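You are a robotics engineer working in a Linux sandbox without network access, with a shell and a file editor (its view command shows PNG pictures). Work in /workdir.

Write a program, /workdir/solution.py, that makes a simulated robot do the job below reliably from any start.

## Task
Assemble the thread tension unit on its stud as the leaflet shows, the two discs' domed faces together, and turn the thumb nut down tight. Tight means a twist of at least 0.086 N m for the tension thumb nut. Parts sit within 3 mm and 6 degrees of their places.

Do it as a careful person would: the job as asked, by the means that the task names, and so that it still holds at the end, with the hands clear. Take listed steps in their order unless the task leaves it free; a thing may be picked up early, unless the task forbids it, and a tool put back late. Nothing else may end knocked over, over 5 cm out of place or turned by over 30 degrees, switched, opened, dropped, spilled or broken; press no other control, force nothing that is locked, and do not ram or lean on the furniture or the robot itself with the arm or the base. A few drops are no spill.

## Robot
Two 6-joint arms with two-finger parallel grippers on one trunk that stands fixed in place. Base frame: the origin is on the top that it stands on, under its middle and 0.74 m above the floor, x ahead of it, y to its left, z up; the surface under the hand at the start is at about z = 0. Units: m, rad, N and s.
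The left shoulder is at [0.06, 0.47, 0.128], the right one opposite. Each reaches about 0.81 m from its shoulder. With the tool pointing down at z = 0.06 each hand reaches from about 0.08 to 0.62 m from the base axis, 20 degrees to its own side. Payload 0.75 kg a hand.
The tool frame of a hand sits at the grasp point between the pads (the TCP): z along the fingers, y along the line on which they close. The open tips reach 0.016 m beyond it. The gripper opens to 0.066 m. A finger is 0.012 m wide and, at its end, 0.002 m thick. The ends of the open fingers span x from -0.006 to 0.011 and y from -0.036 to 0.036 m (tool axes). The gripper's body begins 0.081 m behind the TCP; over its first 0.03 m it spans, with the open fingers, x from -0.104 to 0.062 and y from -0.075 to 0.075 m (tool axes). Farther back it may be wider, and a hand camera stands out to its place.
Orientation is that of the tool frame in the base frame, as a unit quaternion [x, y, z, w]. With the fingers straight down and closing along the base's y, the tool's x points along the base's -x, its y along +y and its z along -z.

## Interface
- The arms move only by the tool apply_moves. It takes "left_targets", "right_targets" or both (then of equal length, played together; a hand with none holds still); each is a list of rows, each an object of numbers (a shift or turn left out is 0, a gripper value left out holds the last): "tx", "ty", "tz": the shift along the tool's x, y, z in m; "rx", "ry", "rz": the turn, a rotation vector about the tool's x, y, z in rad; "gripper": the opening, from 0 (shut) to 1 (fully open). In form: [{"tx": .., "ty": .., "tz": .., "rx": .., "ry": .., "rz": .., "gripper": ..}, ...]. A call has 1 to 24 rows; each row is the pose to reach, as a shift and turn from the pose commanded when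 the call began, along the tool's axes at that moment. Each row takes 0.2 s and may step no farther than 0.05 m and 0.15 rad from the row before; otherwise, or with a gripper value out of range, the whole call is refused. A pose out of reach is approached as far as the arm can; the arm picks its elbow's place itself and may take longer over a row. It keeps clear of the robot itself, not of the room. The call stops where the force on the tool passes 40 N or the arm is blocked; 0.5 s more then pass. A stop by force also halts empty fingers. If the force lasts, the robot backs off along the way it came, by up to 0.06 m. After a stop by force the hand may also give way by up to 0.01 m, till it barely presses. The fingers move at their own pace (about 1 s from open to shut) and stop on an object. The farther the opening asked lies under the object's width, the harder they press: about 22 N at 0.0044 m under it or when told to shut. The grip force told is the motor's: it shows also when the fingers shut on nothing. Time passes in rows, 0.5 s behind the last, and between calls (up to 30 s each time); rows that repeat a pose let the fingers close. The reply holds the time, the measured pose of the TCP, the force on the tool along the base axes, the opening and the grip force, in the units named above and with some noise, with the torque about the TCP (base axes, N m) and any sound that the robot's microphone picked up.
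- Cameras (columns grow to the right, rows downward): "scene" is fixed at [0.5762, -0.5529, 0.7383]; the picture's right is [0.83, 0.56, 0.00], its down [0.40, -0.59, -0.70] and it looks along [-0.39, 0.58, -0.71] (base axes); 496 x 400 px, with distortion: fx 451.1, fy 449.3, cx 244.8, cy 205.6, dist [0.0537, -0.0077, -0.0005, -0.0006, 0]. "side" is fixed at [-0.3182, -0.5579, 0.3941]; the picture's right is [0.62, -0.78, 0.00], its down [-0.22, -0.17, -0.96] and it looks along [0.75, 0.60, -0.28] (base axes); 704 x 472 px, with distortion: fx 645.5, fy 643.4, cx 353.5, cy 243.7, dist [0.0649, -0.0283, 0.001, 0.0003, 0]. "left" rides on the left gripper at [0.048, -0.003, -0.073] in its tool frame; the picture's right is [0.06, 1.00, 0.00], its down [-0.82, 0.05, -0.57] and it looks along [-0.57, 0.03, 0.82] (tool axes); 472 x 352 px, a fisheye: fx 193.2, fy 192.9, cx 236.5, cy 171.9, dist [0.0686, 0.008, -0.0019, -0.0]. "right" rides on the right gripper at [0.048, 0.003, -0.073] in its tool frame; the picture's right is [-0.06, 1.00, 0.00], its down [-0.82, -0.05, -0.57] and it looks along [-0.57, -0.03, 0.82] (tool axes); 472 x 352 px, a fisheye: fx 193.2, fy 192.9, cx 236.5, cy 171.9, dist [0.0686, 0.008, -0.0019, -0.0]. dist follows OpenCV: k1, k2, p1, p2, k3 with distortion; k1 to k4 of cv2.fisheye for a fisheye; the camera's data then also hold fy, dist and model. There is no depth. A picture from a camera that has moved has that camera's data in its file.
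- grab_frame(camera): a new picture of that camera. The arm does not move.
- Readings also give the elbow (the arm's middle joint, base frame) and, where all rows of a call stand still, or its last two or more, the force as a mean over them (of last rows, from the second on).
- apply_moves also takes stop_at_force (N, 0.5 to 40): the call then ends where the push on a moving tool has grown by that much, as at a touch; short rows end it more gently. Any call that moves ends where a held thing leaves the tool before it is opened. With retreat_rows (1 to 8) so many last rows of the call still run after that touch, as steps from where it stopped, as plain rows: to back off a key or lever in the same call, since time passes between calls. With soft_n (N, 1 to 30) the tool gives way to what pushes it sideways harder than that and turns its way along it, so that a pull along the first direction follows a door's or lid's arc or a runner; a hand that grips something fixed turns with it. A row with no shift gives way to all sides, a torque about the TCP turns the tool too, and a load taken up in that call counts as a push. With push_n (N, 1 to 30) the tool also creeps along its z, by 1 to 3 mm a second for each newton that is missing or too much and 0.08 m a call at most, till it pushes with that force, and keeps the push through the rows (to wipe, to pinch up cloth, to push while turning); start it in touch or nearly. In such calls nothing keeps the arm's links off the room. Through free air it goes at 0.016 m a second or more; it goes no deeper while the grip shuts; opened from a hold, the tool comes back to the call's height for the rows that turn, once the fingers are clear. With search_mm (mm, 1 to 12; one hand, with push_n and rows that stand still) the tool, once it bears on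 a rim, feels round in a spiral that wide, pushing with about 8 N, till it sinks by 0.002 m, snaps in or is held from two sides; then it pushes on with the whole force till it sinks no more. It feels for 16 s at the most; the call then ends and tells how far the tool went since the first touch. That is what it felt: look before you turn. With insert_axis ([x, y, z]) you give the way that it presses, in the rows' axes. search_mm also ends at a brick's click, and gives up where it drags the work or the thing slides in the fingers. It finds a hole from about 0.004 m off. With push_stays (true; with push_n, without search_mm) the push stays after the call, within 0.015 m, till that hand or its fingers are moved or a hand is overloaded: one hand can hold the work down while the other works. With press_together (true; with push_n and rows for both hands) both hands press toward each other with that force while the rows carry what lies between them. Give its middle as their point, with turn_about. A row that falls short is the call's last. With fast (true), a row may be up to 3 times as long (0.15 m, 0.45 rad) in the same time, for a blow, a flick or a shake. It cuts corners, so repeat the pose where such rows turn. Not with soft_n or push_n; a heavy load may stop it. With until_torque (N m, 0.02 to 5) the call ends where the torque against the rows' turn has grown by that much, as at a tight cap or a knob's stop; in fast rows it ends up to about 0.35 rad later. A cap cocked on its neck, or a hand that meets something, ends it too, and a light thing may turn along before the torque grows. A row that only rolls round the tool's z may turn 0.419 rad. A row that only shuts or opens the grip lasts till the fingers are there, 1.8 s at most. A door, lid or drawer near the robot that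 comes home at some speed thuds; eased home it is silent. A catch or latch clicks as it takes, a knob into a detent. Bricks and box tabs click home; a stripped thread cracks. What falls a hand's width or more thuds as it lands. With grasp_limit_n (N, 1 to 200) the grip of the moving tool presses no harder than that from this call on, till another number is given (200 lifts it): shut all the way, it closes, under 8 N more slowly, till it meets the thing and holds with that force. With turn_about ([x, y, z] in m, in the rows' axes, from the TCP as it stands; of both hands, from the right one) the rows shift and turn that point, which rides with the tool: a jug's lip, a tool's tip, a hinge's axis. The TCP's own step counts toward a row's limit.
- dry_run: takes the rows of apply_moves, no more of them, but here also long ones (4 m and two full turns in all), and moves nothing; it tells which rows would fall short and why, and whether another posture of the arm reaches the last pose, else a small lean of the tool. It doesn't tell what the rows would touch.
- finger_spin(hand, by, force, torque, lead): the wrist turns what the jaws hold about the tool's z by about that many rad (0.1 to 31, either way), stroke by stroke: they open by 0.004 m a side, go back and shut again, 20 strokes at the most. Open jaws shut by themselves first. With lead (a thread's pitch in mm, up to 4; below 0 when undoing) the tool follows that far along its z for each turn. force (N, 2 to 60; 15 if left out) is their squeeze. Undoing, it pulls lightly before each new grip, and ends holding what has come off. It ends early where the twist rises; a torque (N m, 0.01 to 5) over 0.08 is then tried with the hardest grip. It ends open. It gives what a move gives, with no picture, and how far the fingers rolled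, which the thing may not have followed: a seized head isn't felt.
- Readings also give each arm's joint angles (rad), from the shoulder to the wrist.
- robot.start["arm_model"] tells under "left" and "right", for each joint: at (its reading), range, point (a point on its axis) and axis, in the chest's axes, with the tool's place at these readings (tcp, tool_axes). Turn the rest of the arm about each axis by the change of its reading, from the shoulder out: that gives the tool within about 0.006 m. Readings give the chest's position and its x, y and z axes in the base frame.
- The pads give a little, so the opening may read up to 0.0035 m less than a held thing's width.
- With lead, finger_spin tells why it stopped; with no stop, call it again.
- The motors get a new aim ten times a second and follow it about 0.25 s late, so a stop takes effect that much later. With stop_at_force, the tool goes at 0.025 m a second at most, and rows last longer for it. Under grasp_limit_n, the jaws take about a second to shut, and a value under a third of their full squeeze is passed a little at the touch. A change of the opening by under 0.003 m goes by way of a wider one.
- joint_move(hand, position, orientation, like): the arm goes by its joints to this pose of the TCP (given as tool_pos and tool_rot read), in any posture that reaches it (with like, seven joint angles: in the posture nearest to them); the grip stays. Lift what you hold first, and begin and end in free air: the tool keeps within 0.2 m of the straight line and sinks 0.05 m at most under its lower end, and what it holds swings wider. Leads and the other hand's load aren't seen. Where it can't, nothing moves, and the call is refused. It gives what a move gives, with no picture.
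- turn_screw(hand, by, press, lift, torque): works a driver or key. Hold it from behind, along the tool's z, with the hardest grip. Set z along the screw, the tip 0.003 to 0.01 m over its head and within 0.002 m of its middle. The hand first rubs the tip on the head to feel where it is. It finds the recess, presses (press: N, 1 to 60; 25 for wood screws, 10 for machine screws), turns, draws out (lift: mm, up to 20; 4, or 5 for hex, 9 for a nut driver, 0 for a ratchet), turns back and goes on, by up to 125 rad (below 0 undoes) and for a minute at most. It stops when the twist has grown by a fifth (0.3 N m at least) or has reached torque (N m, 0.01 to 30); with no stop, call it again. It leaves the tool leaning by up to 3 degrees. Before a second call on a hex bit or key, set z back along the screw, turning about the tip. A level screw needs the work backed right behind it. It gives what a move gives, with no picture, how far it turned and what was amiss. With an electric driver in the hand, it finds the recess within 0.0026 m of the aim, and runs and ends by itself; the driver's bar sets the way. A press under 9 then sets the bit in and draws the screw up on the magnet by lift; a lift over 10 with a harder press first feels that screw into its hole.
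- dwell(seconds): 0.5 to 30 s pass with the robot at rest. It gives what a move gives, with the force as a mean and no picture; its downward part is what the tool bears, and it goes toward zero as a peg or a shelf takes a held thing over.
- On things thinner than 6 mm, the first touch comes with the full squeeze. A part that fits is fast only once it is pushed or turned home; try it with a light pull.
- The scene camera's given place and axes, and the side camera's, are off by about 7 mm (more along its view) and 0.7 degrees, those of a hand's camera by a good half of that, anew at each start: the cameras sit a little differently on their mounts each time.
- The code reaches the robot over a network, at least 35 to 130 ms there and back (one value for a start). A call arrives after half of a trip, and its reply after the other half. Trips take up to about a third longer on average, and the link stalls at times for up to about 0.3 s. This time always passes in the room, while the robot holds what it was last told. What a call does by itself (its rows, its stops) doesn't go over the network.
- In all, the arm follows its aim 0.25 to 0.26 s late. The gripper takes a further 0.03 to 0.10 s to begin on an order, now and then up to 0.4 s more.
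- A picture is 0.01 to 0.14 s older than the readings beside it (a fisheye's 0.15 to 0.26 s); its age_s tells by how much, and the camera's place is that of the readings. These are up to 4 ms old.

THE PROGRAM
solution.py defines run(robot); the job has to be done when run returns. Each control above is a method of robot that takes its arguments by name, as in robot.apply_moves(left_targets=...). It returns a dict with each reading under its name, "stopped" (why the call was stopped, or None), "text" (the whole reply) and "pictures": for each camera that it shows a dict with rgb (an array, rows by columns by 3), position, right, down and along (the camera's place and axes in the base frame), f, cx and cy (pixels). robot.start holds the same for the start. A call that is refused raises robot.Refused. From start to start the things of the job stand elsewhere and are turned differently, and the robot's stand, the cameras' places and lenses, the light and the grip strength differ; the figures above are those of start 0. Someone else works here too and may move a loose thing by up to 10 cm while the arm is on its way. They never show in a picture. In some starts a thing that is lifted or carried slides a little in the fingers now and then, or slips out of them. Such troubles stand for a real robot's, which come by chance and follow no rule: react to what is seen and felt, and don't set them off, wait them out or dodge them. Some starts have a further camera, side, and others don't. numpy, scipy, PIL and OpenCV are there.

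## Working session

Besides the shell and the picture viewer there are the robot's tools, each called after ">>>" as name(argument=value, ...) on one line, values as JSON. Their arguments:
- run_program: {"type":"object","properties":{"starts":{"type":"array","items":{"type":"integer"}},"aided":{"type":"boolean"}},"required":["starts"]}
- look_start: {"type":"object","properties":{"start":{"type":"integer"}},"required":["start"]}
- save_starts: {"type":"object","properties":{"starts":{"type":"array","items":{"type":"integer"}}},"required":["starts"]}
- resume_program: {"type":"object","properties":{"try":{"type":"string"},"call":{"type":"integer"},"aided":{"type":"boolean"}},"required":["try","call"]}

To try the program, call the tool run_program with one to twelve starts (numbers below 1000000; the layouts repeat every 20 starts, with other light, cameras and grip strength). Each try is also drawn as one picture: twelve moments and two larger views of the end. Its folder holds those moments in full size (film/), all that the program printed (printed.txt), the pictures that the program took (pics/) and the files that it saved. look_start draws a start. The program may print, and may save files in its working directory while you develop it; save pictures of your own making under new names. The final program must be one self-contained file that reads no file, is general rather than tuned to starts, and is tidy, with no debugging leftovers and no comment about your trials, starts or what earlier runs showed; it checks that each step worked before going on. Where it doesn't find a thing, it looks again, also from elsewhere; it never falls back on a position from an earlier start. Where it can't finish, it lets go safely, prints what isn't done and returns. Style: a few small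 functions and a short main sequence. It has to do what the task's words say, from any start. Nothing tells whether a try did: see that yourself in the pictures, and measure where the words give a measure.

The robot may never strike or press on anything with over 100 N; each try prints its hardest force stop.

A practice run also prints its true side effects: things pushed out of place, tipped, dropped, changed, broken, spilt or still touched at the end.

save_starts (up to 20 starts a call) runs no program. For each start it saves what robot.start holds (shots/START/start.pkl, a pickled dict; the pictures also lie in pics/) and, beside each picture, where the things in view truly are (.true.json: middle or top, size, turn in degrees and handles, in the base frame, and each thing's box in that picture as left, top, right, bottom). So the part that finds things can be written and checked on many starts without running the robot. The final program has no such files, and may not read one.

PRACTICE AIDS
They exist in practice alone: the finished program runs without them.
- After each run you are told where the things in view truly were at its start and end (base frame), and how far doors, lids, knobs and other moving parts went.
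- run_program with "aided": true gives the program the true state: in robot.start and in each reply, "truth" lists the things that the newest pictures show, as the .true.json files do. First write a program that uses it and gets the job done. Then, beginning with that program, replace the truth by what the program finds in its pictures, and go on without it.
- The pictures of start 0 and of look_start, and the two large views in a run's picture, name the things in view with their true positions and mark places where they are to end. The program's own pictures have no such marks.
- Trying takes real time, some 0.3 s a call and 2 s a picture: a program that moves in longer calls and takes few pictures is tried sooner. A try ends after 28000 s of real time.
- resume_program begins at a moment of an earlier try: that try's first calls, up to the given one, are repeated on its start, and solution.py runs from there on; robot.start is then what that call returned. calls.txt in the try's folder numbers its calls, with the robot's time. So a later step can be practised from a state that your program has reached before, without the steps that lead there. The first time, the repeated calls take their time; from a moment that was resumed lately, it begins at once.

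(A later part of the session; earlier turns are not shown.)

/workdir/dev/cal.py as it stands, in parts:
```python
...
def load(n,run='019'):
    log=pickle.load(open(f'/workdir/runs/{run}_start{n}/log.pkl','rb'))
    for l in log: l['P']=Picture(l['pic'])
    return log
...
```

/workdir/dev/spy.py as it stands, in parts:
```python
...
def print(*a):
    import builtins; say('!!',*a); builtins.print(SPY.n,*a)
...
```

```bash
cd /workdir; cat runs/021_start6/trace.txt | cut -c1-200; nproc; free -g
```

```text
  34 block found [415, 3, 14] y-92 t5 T[424, -5, 64] y-92 t0
  57 calib [array([-0.6,  0.4, -0.2, -1.2,  1.9,  2.6,  0.9, -1.6,  2.1]), array([ 1.6, -0.7,  0.9, -3.4,  1.7,  0. ,  3.4,  1.6,  2.9])]
  57 survey: spots [[90, -386], [144, 84], [160, -174], [230, 392], [236, -70], [250, -314], [250, -238], [254, -158], [256, 66], [256, 200], [258, 276], [278, 390], [340, -170], [346, 132], [348, 214
  74 drawn [390, 25, 12] y-92 t0 T[403, 33, 64] y-92 t0
  74 == spring barrel cpu 19 real 143
  84   #29 examined [ 160. -174.] [('spring barrel', [162.0, -165.0, 17.0], 133, 'T[169, -157, 10] y-160 t134')]
  86   pick right grip (0, 5.5, 25) lean 130 tool t4 q [ 1.2  0.3  1.9 -0.   1.   1.2]
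  96   #32 closed w24.7
  98    #33 advance held [-1.1 -0.   7.8] swing 130 w24.7 at t134 T[169, -155, 33] y-162 t135
  98   handover right
 102    #34 hand_over held [-1.  -0.   7.7] swing 130 w24.7 at t68 T[298, 18, 220] y-34 t70
 104   pick left grip (0, 5.5, 25) lean 0 tool t68 q [-0.7  0.4  1.5 -1.2  1.2 -1.2]
 114   #37 closed w24.5
 120    #38 advance held [-0.3  0.3 22.9] swing -2 w24.5 at t70 T[298, 19, 219] y-34 t70
 123    #39 fit     held [-0.5  0.3 23.1] swing -2 w24.5 rel [  0.7   1.3 140.5] tilt 4 Trel[2, -1, 140] t3
 129    #40 thread  held [-0.6  0.3 23.2] swing -2 w24.5 rel [ -0.1  -0.1 110.1] tilt 0 Trel[1, -1, 110] t1
 131    #41 thread  held [-0.6  0.3 23.2] swing -2 w24.5 rel [-0.6 -0.9 99. ] tilt 2 Trel[0, 0, 99] t2
 136   #42 SEAT [-0.1  0.2 31. ] Trel[1, 0, 31] t0 want 31 T[403, 33, 64] y-92 t0
 136 == check spring cpu 52 real 298
 146   #45 examined [346. 132.] [('lower disc', [346.0, 134.0, 22.0], 0, 'T[355, 140, 23] y-90 t0')]
 156   #48 examined [256. 200.] [('check spring', [266.0, 199.0, 25.0], 0, 'T[274, 205, 25] y0 t0')]
 158   pick left grip (0, 5.5, 15) lean 0 tool t0 q [-0.9  0.3  1.9  0.   1.  -1. ]
 164   #51 closed w14.7
 166    #52 advance held [ 3.1  0.3 16.6] swing 2 w14.7 at t1 T[274, 205, 51] y0 t0
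 168    #53 fit     held [ 3.2  0.3 16.6] swing 2 w14.7 rel [ -0.9   1.4 140.8] tilt 5 Trel[1, -8, 142] t3
 172    #54 thread  held [ 3.3  0.2 16.7] swing 3 w14.7 rel [ -0.    0.3 110.2] tilt 3 Trel[0, -9, 111] t2
 174    #55 thread  held [ 3.3  0.3 16.7] swing 3 w14.7 rel [-0.3 -0.1 99.1] tilt 2 Trel[0, -9, 100] t1
 176    #56 fit     held [ 3.3  0.2 16.7] swing 3 w14.7 rel [-1.  -1.2 62.1] tilt 0 Trel[-1, -8, 63] t3
 182    #57 thread  held [ 3.3  0.2 16.7] swing 3 w14.7 rel [ 0.7 -0.3 59.3] tilt 1 Trel[0, -10, 60] t3
 186    #58 thread  held [ 5.   0.3 15.8] swing -4 w14.7 rel [-2.1 -0.9 49.4] tilt 7 Trel[-1, -9, 49] t3
 193    #59 thread  held [ 5.1  0.3 15.6] swing -3 w14.7 rel [-0.1 -0.3 55.8] tilt 0 Trel[-1, -10, 56] t5
 196    #60 thread  held [ 5.1  0.3 15.6] swing -3 w14.7 rel [-0.9 -0.4 48.7] tilt 1 Trel[-1, -9, 49] t5
 200    #61 thread  held [ 6.6  0.2 14.1] swing -15 w14.7 rel [-1.8  0.4 58.3] tilt 12 Trel[0, -10, 57] t4
 204    #62 thread  held [ 6.6  0.2 14.1] swing -15 w14.7 rel [-1.7 -0.  49.4] tilt 12 Trel[0, -10, 49] t4
 211    #63 thread  held [ 6.6  0.3 14.1] swing -15 w14.7 rel [-0.7 -1.  53.8] tilt 1 Trel[-1, -10, 55] t16
 219       wiggle 1.4 6.4
 220       wiggle 2.0 1.6
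 221    #64 thread  held [ 6.3  0.4 12.7] swing -5 w14.7 rel [-1.4  0.8 47.6] tilt 9 Trel[0, -10, 47] t11
 226   #65 SEAT [-0.3  0.3 41.4] Trel[0, -10, 41] t0 want 41 T[403, 33, 64] y-92 t0
 226 == thread guard cpu 103 real 497
 237   #68 examined [236. -70.] [('thumb nut', [240.0, -61.0, 23.0], 0, 'T[248, -58, 19] y-171 t0')]
 248   #71 examined [258. 276.] []
 258   #74 examined [410. 392.] [('release washer', [410.0, 383.0, 14.0], 69, 'T[265, -145, 23] y-90 t0')]
 270   #77 examined [ 494. -146.] []
 280   #80 examined [ 254. -158.] [('release washer', [259.0, -148.0, 27.0], 0, 'T[265, -145, 23] y-90 t0')]
 290   #83 examined [ 250. -238.] []
 301   #86 examined [144.  84.] [('thread guard', [145.0, 81.0, 7.0], 0, 'T[154, 86, 7] y32 t0')]
 303   pick left grip (28.7, 6, 12) lean 0 tool t0 q [-1.3  0.4  1.7  0.   1.  -1.9]
 314   #89 closed w11.2
 316    #90 advance held [31.9  0.1 18. ] swing 1 w11.2 at t1 T[154, 85, 31] y31 t0
 319    #91 fit     held [31.9  0.2 17.8] swing 1 w11.2 rel [  1.5   3.3 138. ] tilt 10 Trel[2, -8, 140] t9
 325    #92 thread  held [31.9  0.2 17.7] swing 2 w11.2 rel [ -0.    0.8 111.6] tilt 6 Trel[0, -7, 114] t5
 330    #93 thread  held [32.3 -0.2 15.6] swing -1 w11.2 rel [-0.7 -1.  96.1] tilt 3 Trel[-1, -7, 96] t3
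 332    #94 fit     held [32.3 -0.1 11.8] swing -8 w11.2 rel [ 0.  -0.  75.2] tilt 7 Trel[0, -8, 74] t6
 337    #95 thread  held [32.3 -0.1 11.8] swing -8 w11.2 rel [ 0.1  0.5 64.2] tilt 0 Trel[1, -8, 64] t1
 339       wiggle 1.4 2.7
 340    #96 thread  held [32.3 -0.1 11.7] swing -8 w11.2 rel [-0.7  0.2 53.9] tilt 1 Trel[1, -7, 54] t2
 345   #97 SEAT [-0.2 -0.1 48.8] Trel[0, -7, 50] t0 want 49.5 T[403, 33, 64] y-92 t0
 345 == lower disc cpu 284 real 917
 347   pick left grip (0, 0.8, 30) lean 0 tool t1 q [-0.9  0.6  1.4  0.   1.1  0.1]
 353   #100 closed w28.5
 355    #101 advance held [ 3.1  0.2 11.4] swing 1 w28.5 at t1 T[354, 140, 45] y-90 t0
 357    #102 fit     held [ 3.2  0.1 11.4] swing 1 w28.5 rel [  0.6  -0.5 139.6] tilt 2 Trel[0, -1, 140] t3
 363    #103 thread  held [ 3.2  0.1 11.4] swing 0 w28.5 rel [ -0.3   1.2 111.4] tilt 0 Trel[1, 0, 112] t1
 366       wiggle 1.4 0.4
 367    #104 thread  held [ 3.2  0.1 11.3] swing -0 w28.5 rel [ 0.6 -0.2 94.4] tilt 2 Trel[0, -1, 95] t2
 372   #105 SEAT [-0.2  0.2 51. ] Trel[1, 0, 51] t0 want 51 T[403, 33, 64] y-92 t0
 372 == upper disc cpu 287 real 959
 382   #108 examined [348. 214.] [('upper disc', [348.0, 216.0, 22.0], 0, 'T[355, 220, 23] y-90 t180')]
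 384   pick left grip (0, 3, 30) lean 0 tool t0 q [-0.7  0.4  1.7  0.   1.  -0. ]
 392   #111 closed w28.9
 394    #112 advance held [ 4.1 -0.  14.9] swing 0 w28.9 at t0 T[355, 219, 47] y-90 t180
 396    #113 fit     held [ 4.1 -0.  14.9] swing 0 w28.9 rel [  0.1   1.5 135.9] tilt 4 Trel[2, 0, 136] t176
 399    #114 thread  held [ 4.1 -0.  14.9] swing 0 w28.9 rel [  0.2   0.6 108.8] tilt 0 Trel[1, 0, 109] t180
 404    #115 thread  held [ 4.   0.  14.9] swing 0 w28.9 rel [ 0.3 -0.6 98.8] tilt 2 Trel[0, -1, 99] t178
 409   #116 SEAT [-0.2  0.2 55. ] Trel[1, 0, 55] t180 want 55 T[403, 33, 64] y-92 t0
 409 == release washer cpu 298 real 1024
 412   pick right grip (0, 2, 21) lean 10 tool t10 q [ 1.   0.5  1.5  0.1  1.3 -0. ]
 422   #119 closed w20.4
 424    #120 advance held [ 2.6 -0.3 13.2] swing 10 w20.4 at t0 T[266, -144, 46] y-90 t0
 427    #121 fit     held [ 2.8 -0.2 13.2] swing 11 w20.4 rel [ -0.8   1.1 133.1] tilt 3 Trel[1, 0, 133] t5
 435    #122 thread  held [ 2.8 -0.  12.8] swing 19 w20.4 rel [  0.5   0.4 103.8] tilt 8 Trel[0, 0, 104] t2
 438    #123 thread  held [ 2.9 -0.1 12.7] swing 19 w20.4 rel [  0.5   0.6 108. ] tilt 1 Trel[0, -1, 108] t10
 442       wiggle 1.4 -2.8
 443    #124 thread  held [ 2.9 -0.1 12.6] swing 19 w20.4 rel [ 0.2  0.9 97.5] tilt 2 Trel[1, -1, 98] t9
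 449   #125 SEAT [-0.2  0.1 59.9] Trel[0, 0, 59] t0 want 59 T[403, 33, 64] y-92 t0
 449 == beehive spring cpu 302 real 1091
 459   #128 examined [  90. -386.] []
 472   #131 examined [256.  66.] [('beehive spring', [258.0, 68.0, 19.0], 0, 'T[266, 72, 19] y-137 t0')]
 475   pick left grip (0, 1.5, 20) lean 0 tool t0 q [-1.1  0.6  1.4  0.   1.1 -0.1]
 485   #134 closed w19.2
 487    #135 advance held [ 3.4  0.  16. ] swing 0 w19.2 at t0 T[266, 71, 41] y-137 t0
 490    #136 fit     held [ 3.4  0.  16. ] swing 0 w19.2 rel [ -1.7   2.1 137.1] tilt 4 Trel[2, 2, 137] t3
 492    #137 thread  held [ 3.4  0.  15.9] swing 0 w19.2 rel [  0.3  -0.3 109.9] tilt 0 Trel[0, 0, 110] t1
 498    #138 thread  held [ 3.3  0.  15.9] swing 1 w19.2 rel [ -0.1  -0.1 100.4] tilt 0 Trel[0, 0, 100] t1
 504   #139 SEAT [ 0.1  0.1 63.6] Trel[1, 0, 63] t0 want 63 T[403, 33, 64] y-92 t0
 504 == stop washer cpu 323 real 1202
 515   #142 examined [ 250. -314.] [('stop washer', [260.0, -301.0, 26.0], 0, 'T[265, -300, 23] y-90 t0')]
 517   pick right grip (0, 2, 18) lean 10 tool t10 q [ 0.7  0.1  1.9  0.   1.3 -0.1]
 533 !! Trying again: the fingers did not get hold of the stop washer.
 534   pick right grip (0, 2, 18) lean 10 tool t10 q [ 0.7  0.1  1.9  0.   1.3 -0.1]
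 550 !! Trying again: the fingers did not get hold of the stop washer.
 551   pick right grip (0, 2, 18) lean 10 tool t9 q [ 0.7  0.1  1.9  0.1  1.3 -0.1]
 567 !! Trying again: the fingers did not get hold of the stop washer.
 568   pick right grip (0, 2, 18) lean 10 tool t9 q [ 0.7  0.1  1.9  0.   1.2 -0.1]
 584 !! Trying again: the fingers did not get hold of the stop washer.
 585   pick right grip (0, 2, 18) lean 10 tool t8 q [ 0.7  0.1  1.9  0.   1.2 -0.1]
 601 !! Trying again: the fingers did not get hold of the stop washer.
 602   pick right grip (0, 2, 18) lean 20 tool t18 q [0.7 0.2 1.8 0.1 1.4 0.1]
 618 !! Trying again: the fingers did not get hold of the stop washer.
 618 !! Not finished: the stop washer could not be fitted.
 619 end cpu 333 real 1314
2
               total        used        free      shared  buff/cache   available
Mem:               3           0           3           0           0           3
Swap:              0           0           0
```

```bash
cd /workdir; cp -r src src_old2; python3 - <<'E'
import pickle
for r in ['019_start101','021_start5','021_start6','021_start11']:
    log=pickle.load(open(f'runs/{r}/log.pkl','rb'))
    print(r,[(i,l['arm'][0],l['tag'][:14],l['shares'] and l['shares'].get('block')) for i,l in enumerate(log[:27])])
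E
cat dev/sv.py dev/idt.py; ls shots; cat runs/021_start11/trace.txt | cut -c1-200 | tail -32
```

```text
019_start101 [(0, 'l', 'survey', {}), (1, 'l', 'survey', {}), (2, 'l', 'survey', {}), (3, 'r', 'survey', {}), (4, 'r', 'survey', {}), (5, 'r', 'survey', {}), (6, 'r', 'look_at<calibr', 0.93), (7, 'r', 'look_at<calibr', 0.87), (8, 'r', 'look_at<calibr', 0.89), (9, 'r', 'look_at<calibr', 0.87), (10, 'r', 'look_at<calibr', 0.8), (11, 'l', 'look_at<calibr', 0.94), (12, 'l', 'look_at<calibr', 0.82), (13, 'l', 'look_at<calibr', 0.82), (14, 'l', 'look_at<calibr', 0.8), (15, 'l', 'look_at<calibr', 0.91), (16, 'l', 'survey', 0.67), (17, 'l', 'survey', {}), (18, 'l', 'survey', {}), (19, 'l', 'survey', 0.87), (20, 'r', 'survey', 0.68), (21, 'r', 'survey', {}), (22, 'r', 'survey', {}), (23, 'r', 'survey', 0.91), (24, 'r', 'id stop washer', None), (25, 'r', 'id stop washer', None), (26, 'r', 'id peg', 0.67)]
021_start5 [(0, 'l', 'survey<run<run', {}), (1, 'l', 'survey<run<run', {}), (2, 'l', 'survey<run<run', {}), (3, 'l', 'survey<run<run', {}), (4, 'l', 'survey<run<run', {}), (5, 'l', 'survey<run<run', {}), (6, 'l', 'survey<run<run', {}), (7, 'r', 'survey<run<run', {}), (8, 'r', 'survey<run<run', {}), (9, 'r', 'survey<run<run', {}), (10, 'r', 'survey<run<run', {}), (11, 'r', 'survey<run<run', {}), (12, 'r', 'survey<run<run', {}), (13, 'r', 'survey<run<run', {}), (14, 'l', 'find_block<sur', {}), (15, 'l', 'calibrate<surv', 0.73), (16, 'l', 'calibrate<surv', None), (17, 'l', 'calibrate<surv', None), (18, 'l', 'calibrate<surv', None), (19, 'l', 'calibrate<surv', 0.64)]
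021_start6 [(0, 'l', 'survey<run<run', {}), (1, 'l', 'survey<run<run', {}), (2, 'l', 'survey<run<run', {}), (3, 'l', 'survey<run<run', {}), (4, 'l', 'survey<run<run', {}), (5, 'l', 'survey<run<run', {}), (6, 'l', 'survey<run<run', {}), (7, 'r', 'survey<run<run', {}), (8, 'r', 'survey<run<run', {}), (9, 'r', 'survey<run<run', {}), (10, 'r', 'survey<run<run', {}), (11, 'r', 'survey<run<run', {}), (12, 'r', 'survey<run<run', {}), (13, 'r', 'survey<run<run', {}), (14, 'r', 'find_block<sur', {}), (15, 'r', 'calibrate<surv', 0.69), (16, 'r', 'calibrate<surv', 0.7), (17, 'r', 'calibrate<surv', 0.52), (18, 'r', 'calibrate<surv', 0.73), (19, 'r', 'calibrate<surv', 0.67), (20, 'l', 'calibrate<surv', 0.85), (21, 'l', 'calibrate<surv', 0.84), (22, 'l', 'calibrate<surv', 0.84), (23, 'l', 'calibrate<surv', 0.87), (24, 'l', 'calibrate<surv', 0.77), (25, 'l', 'draw_near<run<', 0.67), (26, 'l', 'draw_near<run<', 0.8)]
021_start11 [(0, 'l', 'survey<run<run', {}), (1, 'l', 'survey<run<run', {}), (2, 'l', 'survey<run<run', {}), (3, 'l', 'survey<run<run', {}), (4, 'l', 'survey<run<run', {}), (5, 'l', 'survey<run<run', {}), (6, 'l', 'survey<run<run', {}), (7, 'r', 'survey<run<run', {}), (8, 'r', 'survey<run<run', {}), (9, 'r', 'survey<run<run', {}), (10, 'r', 'survey<run<run', {}), (11, 'r', 'survey<run<run', {}), (12, 'r', 'survey<run<run', {}), (13, 'r', 'survey<run<run', {}), (14, 'r', 'find_block<sur', {}), (15, 'r', 'calibrate<surv', 0.96), (16, 'r', 'calibrate<surv', 0.79), (17, 'r', 'calibrate<surv', 0.84), (18, 'r', 'calibrate<surv', 0.87), (19, 'r', 'calibrate<surv', 0.95), (20, 'l', 'calibrate<surv', 0.82), (21, 'l', 'calibrate<surv', 0.78), (22, 'l', 'calibrate<surv', 0.82), (23, 'l', 'calibrate<surv', 0.85), (24, 'l', 'calibrate<surv', 0.82), (25, 'l', 'examine<find<a', {}), (26,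 'l', 'examine<find<a', {})]
exec(open('/workdir/dev/cal.py').read().split("if __name__")[0])
def calibrated(n):
    fn=f'/tmp/cal{n}.pkl'; J=newjob(n); import os
    if not os.path.exists(fn):
        log=load(n); cal=[l for l in log if 'calibrate' in l['tag']]; t=truths(cal[0])[BLOCK]
        J.map.put(J.block,truepose(t),sigmas(10,.1,.1,3) if not t['tilt'] else sigmas(10,5,10,5)); replay(J,cal+[l for l in log if l['tag']=='survey'][6:])
        pickle.dump(([a.error for a in J.arms],J.block.pose,J.map.cov),open(fn,'wb'))
    e,B,cov=pickle.load(open(fn,'rb')); J.map.put(J.block,B,sigmas(1,1,1,1)); J.map.cov=cov
    for a,x in zip(J.arms,e): a.error=x; a.error[12:]=0
    return J
def dress(J,l):
    A=arm_at(J,l); p=l['P']; p.arm,p.reading,p.camera,p.screens=A,l['reading'],A.camera,J.map.screens(A); return p
exec(open('/workdir/dev/sv.py').read())
KN={k.name:k for k in PARTS}; ims=[]
for n in map(int,sys.argv[2:]):
    log=load(n); sv=[l for l in log if l['tag']=='survey']; J=calibrated(n); V=TopView([dress(J,l) for l in sv],15); S=V.spots()
    ids=[l for l in log if l['tag'].startswith('id')]
    for a,b in zip(ids[::2],ids[1::2]):
        name=a['tag'][3:]; ps=[dress(J,a),dress(J,b)]; t=truths(a).get(KN.get(name))
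        c=np.array(t['centre'])*1000 if t else apply(a['tool'],[20,0,52]); s=min(S,key=lambda s:norm(s.place[:2]-c[:2]))
        if norm(s.place[:2]-c[:2])>20: print(n,name,'moved'); continue
        t0=time.time(); R=[]
        for flat in (True,False):
            R+=[(explain(ps,k,s.place,(0,12,21),flat),k) for k in sorted(PARTS,key=lambda k:strangeness(k,s))[:5 if flat else 3]]
            R.sort(key=lambda r:-r[0].score*np.exp(-(strangeness(r[1],s)/4.5)**2))
            if R[0][0].share>.66: break
        f,k=R[0]; o=[r for r in R if r[1] is not k][:1]
        print(n,name[:8],t and t['tilt'],'OK ' if k.name==name else '-- ',' | '.join(f'{k.name[:6]} c{strangeness(k,s):.1f} s{f.score:.0f} {f.share:.2f} t{tilt(f.pose):.0f}' for f,k in R[:1]+o),(apply(f.pose,k.middle)-c).round().astype(int),f'{time.time()-t0:.0f}s',flush=True)
        if t and (k.name!=name or abs(tilt(f.pose)-t['tilt']%180*1-(180 if t['tilt']==180 and k is not UPPER_DISC else 0))>5):
            for p in ps: ims.append(draw(p,[(k.shape,inv(p.camera)@f.pose,p.screens)],h=40,z=2.5,txt=f'{n} {name[:8]}>{k.name[:8]}'))
if ims: sheet(ims,8,f'/workdir/v/{sys.argv[1]}.png')
0
1
10
101
103
105
106
11
110
115
117
118
12
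13
14
15
16
17
18
19
2
3
4
5
6
7
8
9
  34 block found [190, -208, 12] y4 t4 T[208, -216, 64] y8 t0
  59 calib [array([-0.8,  0.5, -0.9, -2.7, -3. , -0.9, -0.4,  1.3,  1.7]), array([ 1.3, -0.7,  0.8, -3.7,  0.4, -2.5,  1.7, -0.7,  3.4])]
  59 survey: spots [[102, -376], [116, 54], [186, -282], [188, -170], [238, 388], [258, 386], [262, -306], [264, -150], [274, 198], [276, 272], [292, 272], [294, 386], [332, 62], [350, -164], [362, 13
  59 drawn [203, -222, 12] y8 t0 T[208, -216, 64] y8 t0
  59 == spring barrel cpu 16 real 112
  68   #27 examined [392. 296.] [('spring barrel', [392.0, 295.0, 22.0], 0, 'T[381, 307, 21] y-112 t0')]
  70   pick left grip (0, 5.5, 25) lean 40 tool t40 q [-0.8  0.7  1.3  0.5  1.6  0.7]
  80   #30 closed w24.3
  82    #31 advance held [-0.6  0.2 21.6] swing 38 w24.3 at t2 T[381, 307, 44] y-112 t0
  85    #32 fit     held [-0.5  0.3 21.6] swing 38 w24.1 rel [  0.2   0.7 144. ] tilt 5 Trel[-1, 3, 148] t3
  90    #33 thread  held [-0.5  0.4 21.5] swing 38 w24.5 rel [  0.1   0.8 107.9] tilt 2 Trel[-1, 2, 112] t1
  98    #34 thread  held [-0.4  0.5 21.5] swing 38 w24.1 rel [-1.   0.4 99.2] tilt 2 Trel[-2, 1, 103] t1
 105   #35 SEAT [ 0.3 -0.  30.7] Trel[0, 0, 31] t0 want 31 T[208, -216, 64] y8 t0
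 105 == check spring cpu 29 real 210
 115   #38 examined [274. 198.] [('check spring', [283.0, 194.0, 27.0], 0, 'T[274, 205, 25] y0 t0')]
 117   pick left grip (0, 5.5, 15) lean 0 tool t0 q [-0.9  0.3  1.8  0.   1.1 -0.9]
 124   #41 closed w14.6
 126    #42 advance held [ 3.5  0.9 19.6] swing 1 w14.6 at t1 T[274, 205, 50] y0 t0
 126 !! Trying again: there is no place to set the check spring down.
 127    #43 advance held [ 3.5  0.8 19.4] swing 0 w14.6 at t1 T[274, 205, 51] y0 t0
 127 !! Trying again: there is no place to set the check spring down.
 128    #44 advance held [ 3.5  0.8 19.4] swing -0 w14.6 at t1 T[275, 204, 51] y0 t0
 128 !! Trying again: there is no place to set the check spring down.
 129    #45 advance held [ 3.5  0.8 19.3] swing -0 w14.6 at t2 T[275, 204, 51] y0 t0
 129 !! Trying again: there is no place to set the check spring down.
 130    #46 advance held [ 3.6  0.8 19.3] swing -0 w14.6 at t2 T[275, 204, 52] y0 t0
 130 !! Trying again: there is no place to set the check spring down.
 131    #47 advance held [ 3.6  0.8 19.2] swing -0 w14.6 at t2 T[275, 204, 52] y0 t1
 131 !! Trying again: there is no place to set the check spring down.
 131 !! Not finished: the check spring could not be fitted.
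 131 end cpu 68 real 300
```

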